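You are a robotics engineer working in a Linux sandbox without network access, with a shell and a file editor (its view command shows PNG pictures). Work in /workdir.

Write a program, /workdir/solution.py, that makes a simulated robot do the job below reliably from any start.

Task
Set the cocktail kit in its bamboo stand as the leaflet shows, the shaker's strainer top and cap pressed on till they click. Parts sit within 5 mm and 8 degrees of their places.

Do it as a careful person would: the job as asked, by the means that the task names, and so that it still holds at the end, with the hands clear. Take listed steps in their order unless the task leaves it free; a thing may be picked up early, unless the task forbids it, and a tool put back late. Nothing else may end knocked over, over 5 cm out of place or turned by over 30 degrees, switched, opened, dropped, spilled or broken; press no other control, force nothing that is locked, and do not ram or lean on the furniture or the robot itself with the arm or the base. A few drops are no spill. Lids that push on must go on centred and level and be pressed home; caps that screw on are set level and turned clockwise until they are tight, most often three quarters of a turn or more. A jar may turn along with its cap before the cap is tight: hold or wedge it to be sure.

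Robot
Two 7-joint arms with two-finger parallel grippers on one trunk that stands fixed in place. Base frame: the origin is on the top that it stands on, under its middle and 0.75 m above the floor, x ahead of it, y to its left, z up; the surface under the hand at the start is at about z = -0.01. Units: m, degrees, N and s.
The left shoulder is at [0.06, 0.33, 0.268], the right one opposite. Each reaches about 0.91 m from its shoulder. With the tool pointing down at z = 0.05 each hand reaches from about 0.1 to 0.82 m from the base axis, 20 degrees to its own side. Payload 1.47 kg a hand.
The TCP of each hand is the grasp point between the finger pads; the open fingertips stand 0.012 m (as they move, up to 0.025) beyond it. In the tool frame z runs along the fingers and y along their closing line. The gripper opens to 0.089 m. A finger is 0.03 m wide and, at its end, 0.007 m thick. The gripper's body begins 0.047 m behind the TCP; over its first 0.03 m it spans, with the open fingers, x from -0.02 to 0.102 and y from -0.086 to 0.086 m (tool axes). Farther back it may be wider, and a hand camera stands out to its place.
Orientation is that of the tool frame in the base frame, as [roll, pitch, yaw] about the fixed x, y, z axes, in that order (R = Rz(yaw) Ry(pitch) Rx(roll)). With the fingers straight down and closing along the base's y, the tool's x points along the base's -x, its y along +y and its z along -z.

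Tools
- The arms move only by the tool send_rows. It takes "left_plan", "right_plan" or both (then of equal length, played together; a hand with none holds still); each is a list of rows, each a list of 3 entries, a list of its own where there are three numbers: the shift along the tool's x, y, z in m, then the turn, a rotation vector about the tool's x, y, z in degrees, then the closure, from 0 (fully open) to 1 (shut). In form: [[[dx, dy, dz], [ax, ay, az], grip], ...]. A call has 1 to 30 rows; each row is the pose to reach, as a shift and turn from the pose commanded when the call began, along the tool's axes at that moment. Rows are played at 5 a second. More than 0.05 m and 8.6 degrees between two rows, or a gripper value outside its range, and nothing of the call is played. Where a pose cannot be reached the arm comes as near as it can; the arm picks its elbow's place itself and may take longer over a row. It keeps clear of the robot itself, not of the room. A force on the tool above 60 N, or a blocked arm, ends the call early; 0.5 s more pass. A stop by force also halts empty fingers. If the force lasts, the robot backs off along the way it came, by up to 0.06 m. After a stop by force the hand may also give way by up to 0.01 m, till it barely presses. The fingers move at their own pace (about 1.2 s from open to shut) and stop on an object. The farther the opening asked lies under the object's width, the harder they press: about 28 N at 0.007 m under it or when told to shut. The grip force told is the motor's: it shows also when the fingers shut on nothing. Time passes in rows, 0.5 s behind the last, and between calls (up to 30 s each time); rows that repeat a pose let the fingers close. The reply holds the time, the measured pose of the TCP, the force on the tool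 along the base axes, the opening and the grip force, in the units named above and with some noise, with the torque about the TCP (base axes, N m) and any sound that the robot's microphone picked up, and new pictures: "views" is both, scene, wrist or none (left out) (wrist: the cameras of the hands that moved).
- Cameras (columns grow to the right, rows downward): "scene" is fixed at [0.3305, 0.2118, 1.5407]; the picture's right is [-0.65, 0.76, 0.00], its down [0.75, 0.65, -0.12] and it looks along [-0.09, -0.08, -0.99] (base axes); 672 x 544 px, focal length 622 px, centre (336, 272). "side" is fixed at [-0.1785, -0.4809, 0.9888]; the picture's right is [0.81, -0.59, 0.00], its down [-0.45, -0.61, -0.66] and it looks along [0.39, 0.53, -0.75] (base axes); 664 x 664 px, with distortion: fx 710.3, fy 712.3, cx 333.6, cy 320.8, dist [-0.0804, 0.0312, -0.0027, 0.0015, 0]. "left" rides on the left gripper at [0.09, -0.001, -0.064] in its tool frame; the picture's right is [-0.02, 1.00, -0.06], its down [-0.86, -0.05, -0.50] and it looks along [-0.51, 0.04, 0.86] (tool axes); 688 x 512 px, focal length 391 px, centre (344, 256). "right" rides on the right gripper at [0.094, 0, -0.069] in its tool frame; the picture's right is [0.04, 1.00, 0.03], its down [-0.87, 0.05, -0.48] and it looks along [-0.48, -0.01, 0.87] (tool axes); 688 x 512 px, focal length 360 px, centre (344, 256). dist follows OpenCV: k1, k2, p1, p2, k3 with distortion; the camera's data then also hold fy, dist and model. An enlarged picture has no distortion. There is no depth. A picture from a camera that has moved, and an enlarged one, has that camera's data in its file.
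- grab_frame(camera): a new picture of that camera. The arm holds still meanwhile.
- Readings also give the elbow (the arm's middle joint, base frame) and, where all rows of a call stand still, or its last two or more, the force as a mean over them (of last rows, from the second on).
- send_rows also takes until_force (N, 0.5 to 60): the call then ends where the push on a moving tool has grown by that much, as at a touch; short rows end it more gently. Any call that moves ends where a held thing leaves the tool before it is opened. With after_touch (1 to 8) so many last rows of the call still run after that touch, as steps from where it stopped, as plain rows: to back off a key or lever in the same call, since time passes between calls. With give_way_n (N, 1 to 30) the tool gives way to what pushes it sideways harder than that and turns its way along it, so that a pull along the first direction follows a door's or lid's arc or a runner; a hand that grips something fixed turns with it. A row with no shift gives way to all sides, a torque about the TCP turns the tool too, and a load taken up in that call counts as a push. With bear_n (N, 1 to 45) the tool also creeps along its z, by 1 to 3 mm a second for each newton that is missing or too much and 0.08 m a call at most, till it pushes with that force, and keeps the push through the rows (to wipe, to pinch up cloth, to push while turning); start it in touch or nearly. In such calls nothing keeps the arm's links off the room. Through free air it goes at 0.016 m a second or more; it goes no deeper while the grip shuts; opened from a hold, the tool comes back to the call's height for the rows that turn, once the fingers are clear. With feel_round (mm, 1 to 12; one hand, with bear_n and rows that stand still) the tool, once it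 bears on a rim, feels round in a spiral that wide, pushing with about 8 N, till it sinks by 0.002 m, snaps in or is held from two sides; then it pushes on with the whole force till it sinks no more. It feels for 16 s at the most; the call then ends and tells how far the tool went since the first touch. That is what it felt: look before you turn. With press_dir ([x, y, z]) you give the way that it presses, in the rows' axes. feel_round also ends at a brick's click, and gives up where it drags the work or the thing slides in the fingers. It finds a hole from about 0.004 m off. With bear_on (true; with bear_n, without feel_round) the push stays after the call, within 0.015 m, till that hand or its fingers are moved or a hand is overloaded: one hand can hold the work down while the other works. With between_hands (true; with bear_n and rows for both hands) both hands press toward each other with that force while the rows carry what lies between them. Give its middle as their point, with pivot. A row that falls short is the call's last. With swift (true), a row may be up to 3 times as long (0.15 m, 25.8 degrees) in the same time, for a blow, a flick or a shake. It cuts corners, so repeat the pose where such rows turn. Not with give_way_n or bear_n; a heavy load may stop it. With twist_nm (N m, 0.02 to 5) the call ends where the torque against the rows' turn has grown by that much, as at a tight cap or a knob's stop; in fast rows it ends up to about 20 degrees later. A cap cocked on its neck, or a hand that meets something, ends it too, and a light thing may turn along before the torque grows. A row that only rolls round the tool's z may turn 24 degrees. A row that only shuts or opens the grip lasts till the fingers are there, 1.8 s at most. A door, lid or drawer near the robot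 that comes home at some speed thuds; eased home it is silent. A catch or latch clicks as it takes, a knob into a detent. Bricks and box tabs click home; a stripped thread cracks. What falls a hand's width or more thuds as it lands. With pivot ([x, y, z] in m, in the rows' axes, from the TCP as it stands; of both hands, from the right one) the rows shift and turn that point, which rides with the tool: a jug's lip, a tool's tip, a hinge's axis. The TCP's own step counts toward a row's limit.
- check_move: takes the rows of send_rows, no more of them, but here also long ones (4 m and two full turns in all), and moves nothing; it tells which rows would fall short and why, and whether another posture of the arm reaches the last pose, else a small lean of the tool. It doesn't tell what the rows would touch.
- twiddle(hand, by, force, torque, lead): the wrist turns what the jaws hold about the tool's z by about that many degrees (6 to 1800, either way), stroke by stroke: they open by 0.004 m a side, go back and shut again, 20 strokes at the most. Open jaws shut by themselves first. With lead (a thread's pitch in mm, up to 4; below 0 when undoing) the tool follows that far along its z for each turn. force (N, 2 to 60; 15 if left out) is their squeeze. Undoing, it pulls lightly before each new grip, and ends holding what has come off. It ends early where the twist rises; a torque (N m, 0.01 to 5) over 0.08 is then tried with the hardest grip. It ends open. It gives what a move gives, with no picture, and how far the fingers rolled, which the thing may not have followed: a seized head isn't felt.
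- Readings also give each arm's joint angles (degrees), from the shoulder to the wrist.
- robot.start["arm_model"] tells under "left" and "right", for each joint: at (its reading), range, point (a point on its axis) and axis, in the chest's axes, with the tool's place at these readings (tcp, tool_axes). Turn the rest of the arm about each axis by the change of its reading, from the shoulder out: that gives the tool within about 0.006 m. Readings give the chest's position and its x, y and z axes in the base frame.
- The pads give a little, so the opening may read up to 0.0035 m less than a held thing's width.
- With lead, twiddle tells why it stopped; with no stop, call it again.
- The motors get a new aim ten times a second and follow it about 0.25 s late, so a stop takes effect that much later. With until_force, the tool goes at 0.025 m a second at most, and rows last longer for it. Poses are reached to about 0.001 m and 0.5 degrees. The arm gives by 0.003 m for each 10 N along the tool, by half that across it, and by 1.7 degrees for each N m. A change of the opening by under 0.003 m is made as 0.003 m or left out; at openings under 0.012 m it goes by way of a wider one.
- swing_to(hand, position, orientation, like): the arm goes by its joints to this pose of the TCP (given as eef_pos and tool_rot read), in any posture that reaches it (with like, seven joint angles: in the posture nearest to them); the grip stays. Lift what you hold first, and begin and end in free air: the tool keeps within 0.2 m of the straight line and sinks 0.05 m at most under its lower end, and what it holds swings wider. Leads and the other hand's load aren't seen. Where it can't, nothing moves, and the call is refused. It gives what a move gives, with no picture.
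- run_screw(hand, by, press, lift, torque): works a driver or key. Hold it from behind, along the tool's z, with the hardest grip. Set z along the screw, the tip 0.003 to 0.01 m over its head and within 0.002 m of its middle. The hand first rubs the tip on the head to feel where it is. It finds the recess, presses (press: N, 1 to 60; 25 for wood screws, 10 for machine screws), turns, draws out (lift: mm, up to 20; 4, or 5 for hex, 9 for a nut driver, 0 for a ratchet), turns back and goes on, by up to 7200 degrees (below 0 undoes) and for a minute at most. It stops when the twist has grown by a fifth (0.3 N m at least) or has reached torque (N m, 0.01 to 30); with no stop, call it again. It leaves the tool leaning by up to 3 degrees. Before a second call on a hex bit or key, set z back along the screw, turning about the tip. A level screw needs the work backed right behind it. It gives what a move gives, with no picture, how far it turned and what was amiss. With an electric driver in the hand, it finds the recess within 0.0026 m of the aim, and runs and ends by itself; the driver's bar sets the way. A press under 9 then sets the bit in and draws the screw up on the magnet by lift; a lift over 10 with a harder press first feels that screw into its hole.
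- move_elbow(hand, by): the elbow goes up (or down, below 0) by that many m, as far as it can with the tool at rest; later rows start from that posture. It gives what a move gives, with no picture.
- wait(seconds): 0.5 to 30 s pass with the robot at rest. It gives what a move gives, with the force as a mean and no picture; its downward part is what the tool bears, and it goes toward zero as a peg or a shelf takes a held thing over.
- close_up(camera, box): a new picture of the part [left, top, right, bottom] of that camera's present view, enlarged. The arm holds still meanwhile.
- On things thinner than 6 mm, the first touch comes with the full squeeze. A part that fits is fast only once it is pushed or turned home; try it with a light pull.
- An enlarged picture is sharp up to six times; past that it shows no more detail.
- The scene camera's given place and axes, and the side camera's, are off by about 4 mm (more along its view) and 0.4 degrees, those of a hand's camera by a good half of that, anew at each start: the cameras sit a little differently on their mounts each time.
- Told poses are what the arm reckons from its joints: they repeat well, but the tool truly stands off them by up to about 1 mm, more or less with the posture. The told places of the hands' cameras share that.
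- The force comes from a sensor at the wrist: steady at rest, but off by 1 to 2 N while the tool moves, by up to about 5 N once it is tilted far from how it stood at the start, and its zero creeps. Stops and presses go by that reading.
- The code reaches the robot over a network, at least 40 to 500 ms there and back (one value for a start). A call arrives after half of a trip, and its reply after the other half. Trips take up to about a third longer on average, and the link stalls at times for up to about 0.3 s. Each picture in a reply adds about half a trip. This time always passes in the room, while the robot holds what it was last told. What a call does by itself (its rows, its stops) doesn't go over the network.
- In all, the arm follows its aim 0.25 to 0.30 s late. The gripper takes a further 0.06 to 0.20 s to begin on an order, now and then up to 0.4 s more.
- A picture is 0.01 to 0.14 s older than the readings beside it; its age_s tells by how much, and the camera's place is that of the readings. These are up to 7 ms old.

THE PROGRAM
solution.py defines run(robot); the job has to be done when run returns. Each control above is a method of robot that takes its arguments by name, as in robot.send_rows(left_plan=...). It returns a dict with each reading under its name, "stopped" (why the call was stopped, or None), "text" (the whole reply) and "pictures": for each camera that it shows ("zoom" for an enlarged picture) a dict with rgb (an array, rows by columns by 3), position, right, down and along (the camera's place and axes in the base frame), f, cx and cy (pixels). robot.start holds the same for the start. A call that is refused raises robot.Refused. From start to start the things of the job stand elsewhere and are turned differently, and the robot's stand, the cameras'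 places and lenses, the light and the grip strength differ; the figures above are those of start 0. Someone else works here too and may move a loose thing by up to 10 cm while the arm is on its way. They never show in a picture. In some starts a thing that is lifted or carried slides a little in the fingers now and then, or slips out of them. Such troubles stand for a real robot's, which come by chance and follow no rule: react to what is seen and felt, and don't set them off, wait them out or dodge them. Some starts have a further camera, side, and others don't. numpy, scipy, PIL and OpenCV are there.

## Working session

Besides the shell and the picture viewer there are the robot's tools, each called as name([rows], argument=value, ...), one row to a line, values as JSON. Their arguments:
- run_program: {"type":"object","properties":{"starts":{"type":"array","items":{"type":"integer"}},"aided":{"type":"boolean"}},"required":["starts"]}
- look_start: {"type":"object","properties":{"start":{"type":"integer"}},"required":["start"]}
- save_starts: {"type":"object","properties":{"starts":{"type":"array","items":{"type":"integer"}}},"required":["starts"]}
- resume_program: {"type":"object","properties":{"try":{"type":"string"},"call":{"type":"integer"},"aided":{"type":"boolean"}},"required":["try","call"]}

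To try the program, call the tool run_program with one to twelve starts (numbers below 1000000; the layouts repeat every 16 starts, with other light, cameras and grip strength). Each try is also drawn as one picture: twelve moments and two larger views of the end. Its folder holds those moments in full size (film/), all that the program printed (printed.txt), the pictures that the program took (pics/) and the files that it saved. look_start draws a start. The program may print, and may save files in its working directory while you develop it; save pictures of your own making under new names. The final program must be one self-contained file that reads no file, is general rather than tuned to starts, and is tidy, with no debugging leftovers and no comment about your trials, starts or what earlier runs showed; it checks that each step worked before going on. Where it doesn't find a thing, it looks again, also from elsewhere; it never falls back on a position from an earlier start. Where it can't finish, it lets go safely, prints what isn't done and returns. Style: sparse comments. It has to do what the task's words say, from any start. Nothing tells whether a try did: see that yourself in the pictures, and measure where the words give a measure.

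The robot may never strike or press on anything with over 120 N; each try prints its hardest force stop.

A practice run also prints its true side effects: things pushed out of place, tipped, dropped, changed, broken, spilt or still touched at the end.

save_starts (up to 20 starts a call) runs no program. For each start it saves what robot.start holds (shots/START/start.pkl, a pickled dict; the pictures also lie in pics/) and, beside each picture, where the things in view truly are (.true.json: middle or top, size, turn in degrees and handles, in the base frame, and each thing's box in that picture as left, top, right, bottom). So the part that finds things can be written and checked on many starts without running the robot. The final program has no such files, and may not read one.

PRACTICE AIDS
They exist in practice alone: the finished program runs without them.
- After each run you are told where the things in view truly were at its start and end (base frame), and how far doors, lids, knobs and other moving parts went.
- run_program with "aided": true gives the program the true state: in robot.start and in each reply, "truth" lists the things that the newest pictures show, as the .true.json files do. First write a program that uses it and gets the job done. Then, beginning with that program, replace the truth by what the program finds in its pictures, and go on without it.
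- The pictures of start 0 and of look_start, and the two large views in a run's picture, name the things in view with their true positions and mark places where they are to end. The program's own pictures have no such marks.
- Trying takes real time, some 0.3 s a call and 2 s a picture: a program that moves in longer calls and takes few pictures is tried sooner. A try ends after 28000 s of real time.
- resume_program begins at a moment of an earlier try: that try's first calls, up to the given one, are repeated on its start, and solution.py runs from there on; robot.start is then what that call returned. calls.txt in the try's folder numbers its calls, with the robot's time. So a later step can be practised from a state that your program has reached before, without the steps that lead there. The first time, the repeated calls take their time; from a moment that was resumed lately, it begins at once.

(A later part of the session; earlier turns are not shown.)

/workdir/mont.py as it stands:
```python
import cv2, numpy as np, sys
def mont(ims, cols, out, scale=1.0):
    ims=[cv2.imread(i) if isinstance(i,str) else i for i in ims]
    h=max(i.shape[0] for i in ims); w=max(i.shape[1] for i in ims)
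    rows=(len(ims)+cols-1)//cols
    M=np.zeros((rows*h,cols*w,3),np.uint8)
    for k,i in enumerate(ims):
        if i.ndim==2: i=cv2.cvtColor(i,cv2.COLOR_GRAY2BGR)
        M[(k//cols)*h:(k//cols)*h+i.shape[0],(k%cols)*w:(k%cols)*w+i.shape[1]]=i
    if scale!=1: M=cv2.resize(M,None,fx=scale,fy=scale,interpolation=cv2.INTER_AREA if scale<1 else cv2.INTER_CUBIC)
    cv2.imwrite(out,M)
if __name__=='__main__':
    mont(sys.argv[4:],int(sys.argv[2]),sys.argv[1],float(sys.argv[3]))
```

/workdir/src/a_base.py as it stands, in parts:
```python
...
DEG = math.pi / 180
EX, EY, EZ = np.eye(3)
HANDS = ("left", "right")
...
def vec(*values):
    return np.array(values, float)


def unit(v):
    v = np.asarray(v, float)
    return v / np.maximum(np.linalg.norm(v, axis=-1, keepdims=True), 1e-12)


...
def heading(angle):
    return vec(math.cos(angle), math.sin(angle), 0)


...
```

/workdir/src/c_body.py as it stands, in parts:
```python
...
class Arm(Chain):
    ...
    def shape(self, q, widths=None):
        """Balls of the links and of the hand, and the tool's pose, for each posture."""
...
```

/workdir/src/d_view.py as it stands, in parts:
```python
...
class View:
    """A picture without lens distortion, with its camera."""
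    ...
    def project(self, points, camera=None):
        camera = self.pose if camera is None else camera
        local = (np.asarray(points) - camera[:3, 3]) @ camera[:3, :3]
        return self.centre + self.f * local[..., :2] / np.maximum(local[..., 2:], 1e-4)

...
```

run_program(starts=[2,14,0], aided=true)

```text
start 2: the program ran to its end; ended at 180 s after 158 calls; force stops 0; side effects: none; picture: runs/005_start2/film.png
truly, at the start (base frame, m): bamboo stand middle [0.243, 0.102, 0.02], turned -4.0 degrees; shaker tin middle [0.262, -0.084, 0.046], turned -52.0 degrees; copper jigger middle [0.222, 0.399, 0.038], turned -90.0 degrees; muddler middle [0.433, -0.184, 0.019], turned -84.0 degrees; bar spoon middle [0.449, -0.231, 0.013], turned -84.0 degrees; cocktail strainer middle [0.458, -0.289, 0.016], turned -87.0 degrees; flat bottle opener middle [0.473, -0.381, 0.012], turned -91.0 degrees; strainer top middle [0.206, 0.283, 0.021], turned 108.0 degrees; shaker cap middle [0.287, 0.292, 0.008], turned -2.0 degrees; leaflet middle [0.58, 0.261, 0.132], turned -84.0 degrees; tool rest middle [0.453, -0.279, 0.008], turned -84.0 degrees
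truly, at the end (base frame, m): bamboo stand middle [0.243, 0.102, 0.02], turned -4.0 degrees; shaker tin middle [0.262, -0.084, 0.046], turned -52.0 degrees; copper jigger middle [0.222, 0.399, 0.038], turned -90.0 degrees; muddler middle [0.433, -0.184, 0.019], turned -84.0 degrees; bar spoon middle [0.449, -0.231, 0.013], turned -84.0 degrees; cocktail strainer middle [0.458, -0.289, 0.016], turned -87.0 degrees; flat bottle opener middle [0.473, -0.381, 0.012], turned -91.0 degrees; strainer top middle [0.206, 0.283, 0.021], turned 108.0 degrees; shaker cap middle [0.287, 0.292, 0.008], turned -2.0 degrees; tool rest middle [0.453, -0.279, 0.008], turned -84.0 degrees; leaflet middle [0.983, -0.318, 0.132], turned 84.0 degrees
 None 73.1 plan 0.0
 swing left dq 0.4 err [0.5368 0.2385] None 75.5 plan 0.0
settle [0.5368 0.2385 0.5659 0.2125 0.5659 0.2125 0.     0.    ]
no way
 swing left dq 2.4 err [0.738  0.3328] None 80.1 plan 0.0
settle [0.738  0.3328 0.3889 0.2012 0.3889 0.2012 0.     0.    ]
 swing left dq 1.1 err [1.4576 0.3622] None 85.2 plan 0.0
 swing left dq 1.0 err [0.8805 0.2358] None 87.1 plan 0.0
 swing right dq 2.3 err [0.6798 0.3123] None 89.9 plan 0.0
settle [0.6798 0.3123 0.7427 0.3123 0.7427 0.3123 0.     0.    ]
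 swing right dq 1.1 err [0.2904 0.178 ] None 96.3 plan 0.0
settle [0.2904 0.178  0.3922 0.214  0.3922 0.214  0.     0.    ]
 swing right dq 1.4 err [0.4786 0.1893] None 101.7 plan 0.0
settle [0.4786 0.1893 0.4786 0.2361 0.4786 0.2361 0.     0.    ]
 swing right dq 0.6 err [0.465  0.3387] None 107.2 plan 0.0
settle [0.465  0.3387 0.696  0.2107 0.696  0.2107 0.     0.    ]
 swing right dq 0.8 err [1.0274 0.2793] None 112.7 plan 0.0
settle [1.0274 0.2793 0.7937 0.3276 0.7937 0.3276 0.     0.    ]
 swing right dq 0.5 err [0.7076 0.1663] None 118.5 plan 0.0
settle [0.7076 0.1663 0.6526 0.1663 0.6526 0.1663 0.     0.    ]
 swing right dq 11.8 err [0.7163 0.3052] None 124.1 plan 0.0
settle [0.7163 0.3052 0.7163 0.3052 0.7163 0.3052 0.     0.    ]
 swing right dq 0.4 err [0.594 0.241] None 129.9 plan 0.0
settle [0.594  0.241  0.5169 0.241  0.5169 0.241  0.     0.    ]
 swing right dq 0.8 err [1.0072 0.1788] None 135.9 plan 0.0
 swing left dq 1.0 err [0.8543 0.2046] None 139.5 plan 0.0
settle [0.8543 0.2046 0.7204 0.126  0.7204 0.126  0.     0.    ]
 swing left dq 3.0 err [0.282  0.5031] None 144.1 plan 0.0
settle [0.282  0.5031 0.4112 0.2619 0.4112 0.2619 0.     0.    ]
 swing left dq 1.0 err [0.7122 0.282 ] None 149.0 plan 0.0
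settle [0.7122 0.282  0.5116 0.1078 0.5944 0.1078 0.1    0.    ]
 swing left dq 2.3 err [0.826  0.3299] None 153.6 plan 0.0
settle [0.826  0.3299 1.0224 0.133  1.096  0.133  0.1    0.    ]
 swing left dq 1.7 err [2.1017 0.223 ] None 158.6 plan 0.0
settle [2.1017 0.223  1.8899 0.1233 1.8899 0.1233 0.     0.    ]
 swing left dq 0.9 err [0.5099 0.2667] None 165.1 plan 0.0
 swing right dq 0.7 err [0.7105 0.108 ] None 167.2 plan 0.0
settle [0.7105 0.108  0.6898 0.0733 0.6898 0.0733 0.     0.    ]
 swing right dq 0.5 err [1.1351 0.2327] None 172.3 plan 0.0
settle [1.1351 0.2327 0.9484 0.1587 0.9865 0.1587 0.1    0.    ]
 swing right dq 1.9 err [1.7764 0.2326] None 177.0 plan 0.0
settle [1.7764 0.2326 0.7737 0.1321 0.7737 0.1321 0.     0.    ]

start 14: the program crashed; ended at 147 s after 121 calls; force stops 0; side effects: none; picture: runs/005_start14/film.png
truly, at the start (base frame, m): bamboo stand middle [0.501, -0.043, 0.019], turned 30.0 degrees; shaker tin middle [0.819, -0.293, 0.05], turned 25.0 degrees; copper jigger middle [0.432, -0.313, 0.04], turned -56.0 degrees; muddler middle [0.38, 0.084, 0.018], turned 167.0 degrees; bar spoon middle [0.322, 0.084, 0.011], turned 167.0 degrees; cocktail strainer middle [0.244, 0.11, 0.015], turned 175.0 degrees; flat bottle opener middle [0.152, 0.121, 0.009], turned 175.0 degrees; strainer top middle [0.596, -0.237, 0.021], turned -140.0 degrees; shaker cap middle [0.535, -0.397, 0.006], turned 8.0 degrees; tool rest middle [0.268, 0.097, 0.005], turned 167.0 degrees; leaflet middle [0.426, -0.556, 0.116], turned 142.0 degrees
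truly, at the end (base frame, m): bamboo stand middle [0.501, -0.043, 0.019], turned 30.0 degrees; shaker tin middle [0.819, -0.293, 0.05], turned 25.0 degrees; copper jigger middle [0.432, -0.313, 0.04], turned -56.0 degrees; muddler middle [0.38, 0.084, 0.018], turned 167.0 degrees; bar spoon middle [0.322, 0.084, 0.011], turned 167.0 degrees; cocktail strainer middle [0.244, 0.11, 0.015], turned 175.0 degrees; flat bottle opener middle [0.152, 0.121, 0.009], turned 175.0 degrees; strainer top middle [0.596, -0.237, 0.021], turned -140.0 degrees; shaker cap middle [0.535, -0.397, 0.006], turned 8.0 degrees; tool rest middle [0.268, 0.097, 0.005], turned 167.0 degrees
ttle [0.7477 0.1879 0.7474 0.1879 0.6586 0.1879 0.1    0.    ]
 swing right dq 2.1 err [0.8603 0.1679] None 73.0 plan 0.0
settle [0.8603 0.1679 0.6243 0.1679 0.6243 0.1679 0.     0.    ]
 swing right dq 0.3 err [0.552  0.1979] None 79.4 plan 0.0
 swing right dq 8.8 err [0.3412 0.1175] None 82.6 plan 0.0
settle [0.3412 0.1175 0.384  0.1761 0.384  0.1761 0.     0.    ]
 swing right dq 0.4 err [0.3051 0.1724] None 89.1 plan 0.0
 swing right dq 0.6 err [0.3883 0.0986] None 92.3 plan 0.0
settle [0.3883 0.0986 0.4679 0.1853 0.4679 0.1853 0.     0.    ]
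 swing right dq 0.7 err [1.3291 0.39  ] None 97.3 plan 0.0
 swing right dq 0.8 err [1.6518 0.1838] None 99.8 plan 0.0
 swing left dq 3.4 err [1.143  0.1274] None 102.2 plan 0.0
 swing left dq 3.2 err [0.7736 0.0956] None 104.5 plan 0.0
settle [0.7736 0.0956 0.7588 0.0956 0.7581 0.0956 0.1    0.    ]
no way
 swing left dq 1.2 err [0.5247 0.3165] None 110.4 plan 0.0
settle [0.5247 0.3165 0.3265 0.1753 0.3265 0.1753 0.     0.    ]
 swing left dq 3.3 err [1.1563 0.1701] None 116.7 plan 0.0
settle [1.1563 0.1701 0.9854 0.257  0.9854 0.257  0.     0.    ]
 swing left dq 0.7 err [0.6004 0.1195] None 123.0 plan 0.0
settle [0.6004 0.1195 0.6302 0.2195 0.6302 0.2195 0.     0.    ]
 swing left dq 2.5 err [0.5669 0.3486] None 129.1 plan 0.0
settle [0.5669 0.3486 0.676  0.2327 0.6098 0.2327 0.1    0.    ]
no way
no way
no way
no way
no way
 swing left dq 1.9 err [0.9688 0.1021] None 135.8 plan 0.0
settle [0.9688 0.1021 0.9763 0.2332 0.9322 0.2332 0.1    0.    ]
 swing left dq 0.3 err [0.9145 0.1647] None 142.7 plan 0.0
settle [0.9145 0.1647 1.2443 0.0811 1.1912 0.0811 0.1    0.    ]
Traceback (most recent call last):
  File "solution.py", line 664, in run
    if go(rig,a,look_poses(a,c,az+daz,tilt*DEG,d,rolls),room):
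       ~~^^^^^^^^^^^^^^^^^^^^^^^^^^^^^^^^^^^^^^^^^^^^^^^^^^^^
  File "solution.py", line 635, in go
    r=rig.swing(arm,q)
  File "solution.py", line 566, in swing
    reply = self.call("swing_to", hand=arm.hand, position=goal[:3, 3].tolist(),
  File "solution.py", line 530, in call
    raise Failed(f"{control} was refused: {refusal}") from None
<run_path>.Failed: swing_to was refused: it found no way there; nothing moved

start 0: the program ran to its end; ended at 230 s after 164 calls; force stops 0; side effects: none; picture: runs/005_start0/film.png
truly, at the start (base frame, m): bamboo stand middle [0.273, 0.075, 0.014], turned -85.0 degrees; shaker tin middle [0.45, -0.045, 0.042], turned 96.0 degrees; copper jigger middle [0.144, 0.208, 0.033], turned 58.0 degrees; muddler middle [0.297, -0.181, 0.013], turned -81.0 degrees; bar spoon middle [0.314, -0.229, 0.006], turned -81.0 degrees; cocktail strainer middle [0.316, -0.298, 0.01], turned -86.0 degrees; flat bottle opener middle [0.347, -0.391, 0.005], turned -63.0 degrees; strainer top middle [0.263, 0.396, 0.016], turned 72.0 degrees; shaker cap middle [0.418, 0.231, 0.002], turned 168.0 degrees; tool rest middle [0.324, -0.28, 0.001], turned -81.0 degrees; leaflet middle [0.555, 0.395, 0.127], turned -83.0 degrees
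truly, at the end (base frame, m): bamboo stand middle [0.273, 0.075, 0.014], turned -85.0 degrees; shaker tin middle [0.45, -0.045, 0.042], turned 96.0 degrees; copper jigger middle [0.144, 0.208, 0.033], turned 58.0 degrees; muddler middle [0.297, -0.181, 0.013], turned -81.0 degrees; bar spoon middle [0.314, -0.229, 0.006], turned -81.0 degrees; cocktail strainer middle [0.316, -0.298, 0.01], turned -86.0 degrees; flat bottle opener middle [0.347, -0.391, 0.005], turned -63.0 degrees; strainer top middle [0.263, 0.396, 0.016], turned 72.0 degrees; shaker cap middle [0.418, 0.231, 0.002], turned 168.0 degrees; leaflet middle [0.555, 0.395, 0.127], turned -83.0 degrees
05] None 110.7 plan 0.0
settle [0.6115 0.2205 0.6154 0.2205 0.5394 0.2205 0.1    0.    ]
 swing right dq 0.8 err [0.3586 0.1976] None 117.5 plan 0.0
settle [0.3586 0.1976 0.0529 0.1976 0.0529 0.1976 0.     0.    ]
 swing right dq 1.2 err [0.8376 0.3203] None 124.4 plan 0.0
settle [0.8376 0.3203 0.6514 0.2499 0.6514 0.2499 0.     0.    ]
 swing right dq 7.2 err [0.9355 0.3231] None 130.5 plan 0.0
settle [0.9355 0.3231 1.1003 0.1264 1.1003 0.0801 0.     0.1   ]
 swing right dq 0.9 err [0.9501 0.132 ] None 136.6 plan 0.0
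settle [0.9501 0.132  0.9501 0.1577 0.9501 0.1577 0.     0.    ]
 swing right dq 1.6 err [0.4932 0.1413] None 142.8 plan 0.0
settle [0.4932 0.1413 0.3849 0.1845 0.3849 0.1845 0.     0.    ]
 swing right dq 0.2 err [0.5713 0.1269] None 148.8 plan 0.0
settle [0.5713 0.1269 0.599  0.0612 0.5259 0.0612 0.1    0.    ]
 swing right dq 0.7 err [0.6153 0.2184] None 155.3 plan 0.0
settle [0.6153 0.2184 0.4635 0.1892 0.4635 0.1892 0.     0.    ]
 swing right dq 0.7 err [0.5686 0.1807] None 161.2 plan 0.0
 swing left dq 0.5 err [0.7561 0.1492] None 164.7 plan 0.0
settle [0.7561 0.1492 0.7431 0.1492 0.7431 0.1492 0.     0.    ]
no way
 swing left dq 0.4 err [0.6359 0.4953] None 170.0 plan 0.0
settle [0.6359 0.4953 0.4357 0.2512 0.4357 0.2512 0.     0.    ]
 swing left dq 0.1 err [0.1168 0.2078] None 175.9 plan 0.1
 swing left dq 2.8 err [0.3002 0.0913] None 179.0 plan 0.1
settle [0.3002 0.0913 0.434  0.1832 0.434  0.1832 0.     0.    ]
 swing left dq 0.5 err [0.8964 0.1753] None 184.1 plan 0.1
 swing left dq 4.6 err [0.7563 0.2631] None 188.1 plan 0.1
settle [0.7563 0.2631 0.7641 0.2208 0.7641 0.2208 0.     0.    ]
 swing left dq 1.0 err [0.9394 0.0691] None 193.5 plan 0.1
 swing left dq 0.9 err [1.2168 0.1289] None 196.1 plan 0.1
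 swing left dq 1.0 err [0.8385 0.2306] None 198.7 plan 0.1
 swing right dq 0.6 err [0.6807 0.1958] None 201.1 plan 0.0
settle [0.6807 0.1958 0.1502 0.196  0.1811 0.196  0.1    0.    ]
 swing right dq 2.7 err [0.2966 0.2731] None 207.0 plan 0.0
settle [0.2966 0.2731 0.4755 0.1389 0.4466 0.1389 0.1    0.    ]
 swing right dq 0.3 err [0.6457 0.2433] None 212.7 plan 0.0
settle [0.6457 0.2433 0.3933 0.225  0.3933 0.225  0.     0.    ]
 swing right dq 1.8 err [1.3678 0.2774] None 218.4 plan 0.0
 swing right dq 1.0 err [0.6514 0.1199] None 220.2 plan 0.0
 swing left dq 0.6 err [0.4471 0.1693] None 223.9 plan 0.0
 swing left dq 0.8 err [0.7137 0.2474] None 226.8 plan 0.0
settle [0.7137 0.2474 0.352  0.1693 0.4363 0.1693 0.1    0.    ]
```

```bash
cd /workdir; cat > dev.py <<'E'
import sys,glob,pickle,json,time
sys.path.insert(0,'/workdir')
import numpy as np, cv2
from mont import mont
np.set_printoptions(precision=4,suppress=True,linewidth=200)
for _f in sorted(glob.glob('/workdir/src/*.py')): exec(compile(open(_f).read(),_f,'exec'))
def mkview(d):
    v=View.__new__(View); v.__dict__.update(d); return v
def load(run):
    truth,log=pickle.load(open(f'/workdir/runs/{run}/log.pkl','rb'))
    return truth,[(t,mkview(d)) for t,d in log]
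def bgr(v): return v.rgb[:,:,::-1].copy()
def label(im,t): cv2.putText(im,str(t),(5,22),0,0.7,(0,255,255),2); return im
E
python3 -c "
from dev import *
truth,L=load('005_start2')
ims=[label(bgr(v),f'{i} {v.camera}') for i,(t,v) in enumerate(L) if v.camera in HANDS]
print(len(ims))
mont(ims,7,'v/a.png',0.41)
"
```

```text
40
```

View /workdir/v/a.png

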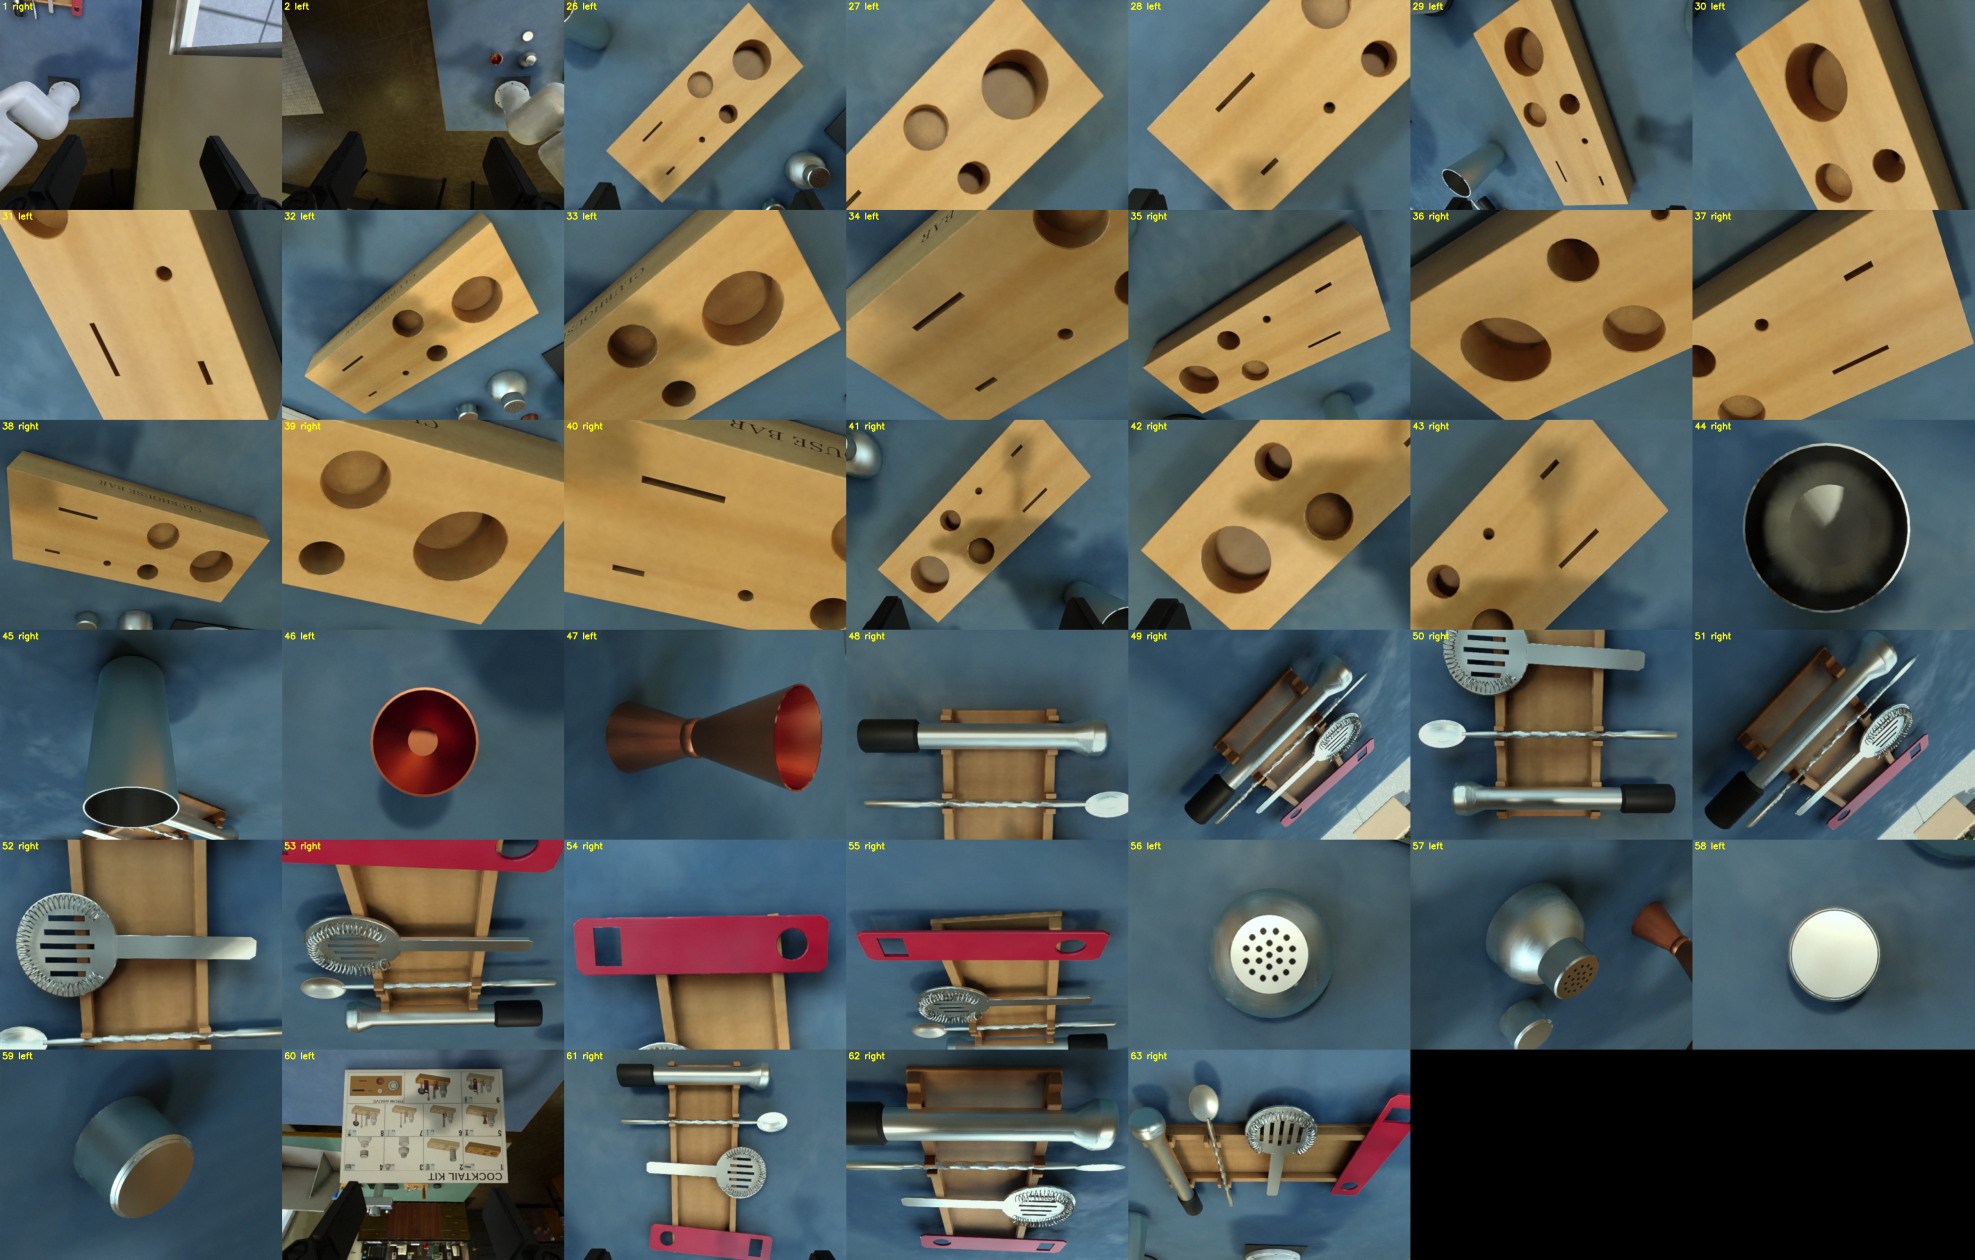

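```bash
cd /workdir; cat >> dev.py <<'E'
def rect(v,O,U,V,ur,vr,s,ppm=5,grid=10,gain=1.0):
    u=np.arange(ur[0],ur[1],1/ppm); w=np.arange(vr[1],vr[0],-1/ppm)
    P=np.array(O)+(u[None,:,None]*np.array(U)+w[:,None,None]*np.array(V))*1e-3*s
    px=v.project(P).astype(np.float32)
    im=cv2.remap(bgr(v),px[...,0],px[...,1],cv2.INTER_CUBIC)
    im=np.clip(im*float(gain),0,255).astype(np.uint8)
    if grid:
        for a in range(-500,500,grid):
            for b in range(-500,500,grid):
                if ur[0]<=a<=ur[1] and vr[0]<=b<=vr[1]: cv2.drawMarker(im,(int((a-ur[0])*ppm),int((vr[1]-b)*ppm)),(0,255,0),cv2.MARKER_CROSS,5 if a and b else 11)
            cv2.putText(im,str(a),(int((a-ur[0])*ppm)-10,10),0,0.35,(0,255,255)); cv2.putText(im,str(a),(0,int((vr[1]-a)*ppm)+3),0,0.35,(0,255,255))
    return im
def stack(rows,out):
    R=[]
    for r in rows:
        h=max(i.shape[0] for i in r); R.append(np.hstack([np.pad(i,((0,h-i.shape[0]),(0,0),(0,0))) for i in r]))
    w=max(i.shape[1] for i in R); cv2.imwrite(out,np.vstack([np.pad(i,((0,0),(0,w-i.shape[1]),(0,0))) for i in R]))
E
python3 -c "
from dev import *
truth,L=load('005_start2'); s=0.2613/0.28
def flat(n,i,z,ur,vr,ppm=5):
    t=truth[n]; y=t['yaw']*DEG
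    if t['tilt']>45: y+=math.pi/2
    return rect(L[i][1],(*t['centre'][:2],z),heading(y),heading(y+math.pi/2),ur,vr,s,ppm)
def side(n,i,ur,vr,ppm=6):
    t=truth[n]; v=L[i][1]; O=vec(*t['centre'][:2],-0.003); U=unit(np.cross(EZ,v.eye-O))
    return rect(v,O,U,EZ,ur,vr,s,ppm,gain=1.5)
stack([[flat('bamboo stand',26,0.042,(-150,150),(-62,62),4),flat('cocktail strainer',52,0.012,(-85,85),(-40,40),4.5)],
[flat('muddler',48,0.019,(-95,95),(-22,22),4.5),flat('bar spoon',50,0.013,(-112,112),(-22,22))],
[flat('flat bottle opener',54,0.013,(-90,90),(-25,25)),],
[side('shaker tin',45,(-40,40),(-20,130),4),side('copper jigger',47,(-30,30),(-15,110),5),side('strainer top',57,(-40,40),(-25,70)),side('shaker cap',59,(-25,25),(-20,45)),flat('strainer top',56,0.046,(-30,30),(-30,30),8)]],'v/a.png')
"
```

```text
(no output)
```

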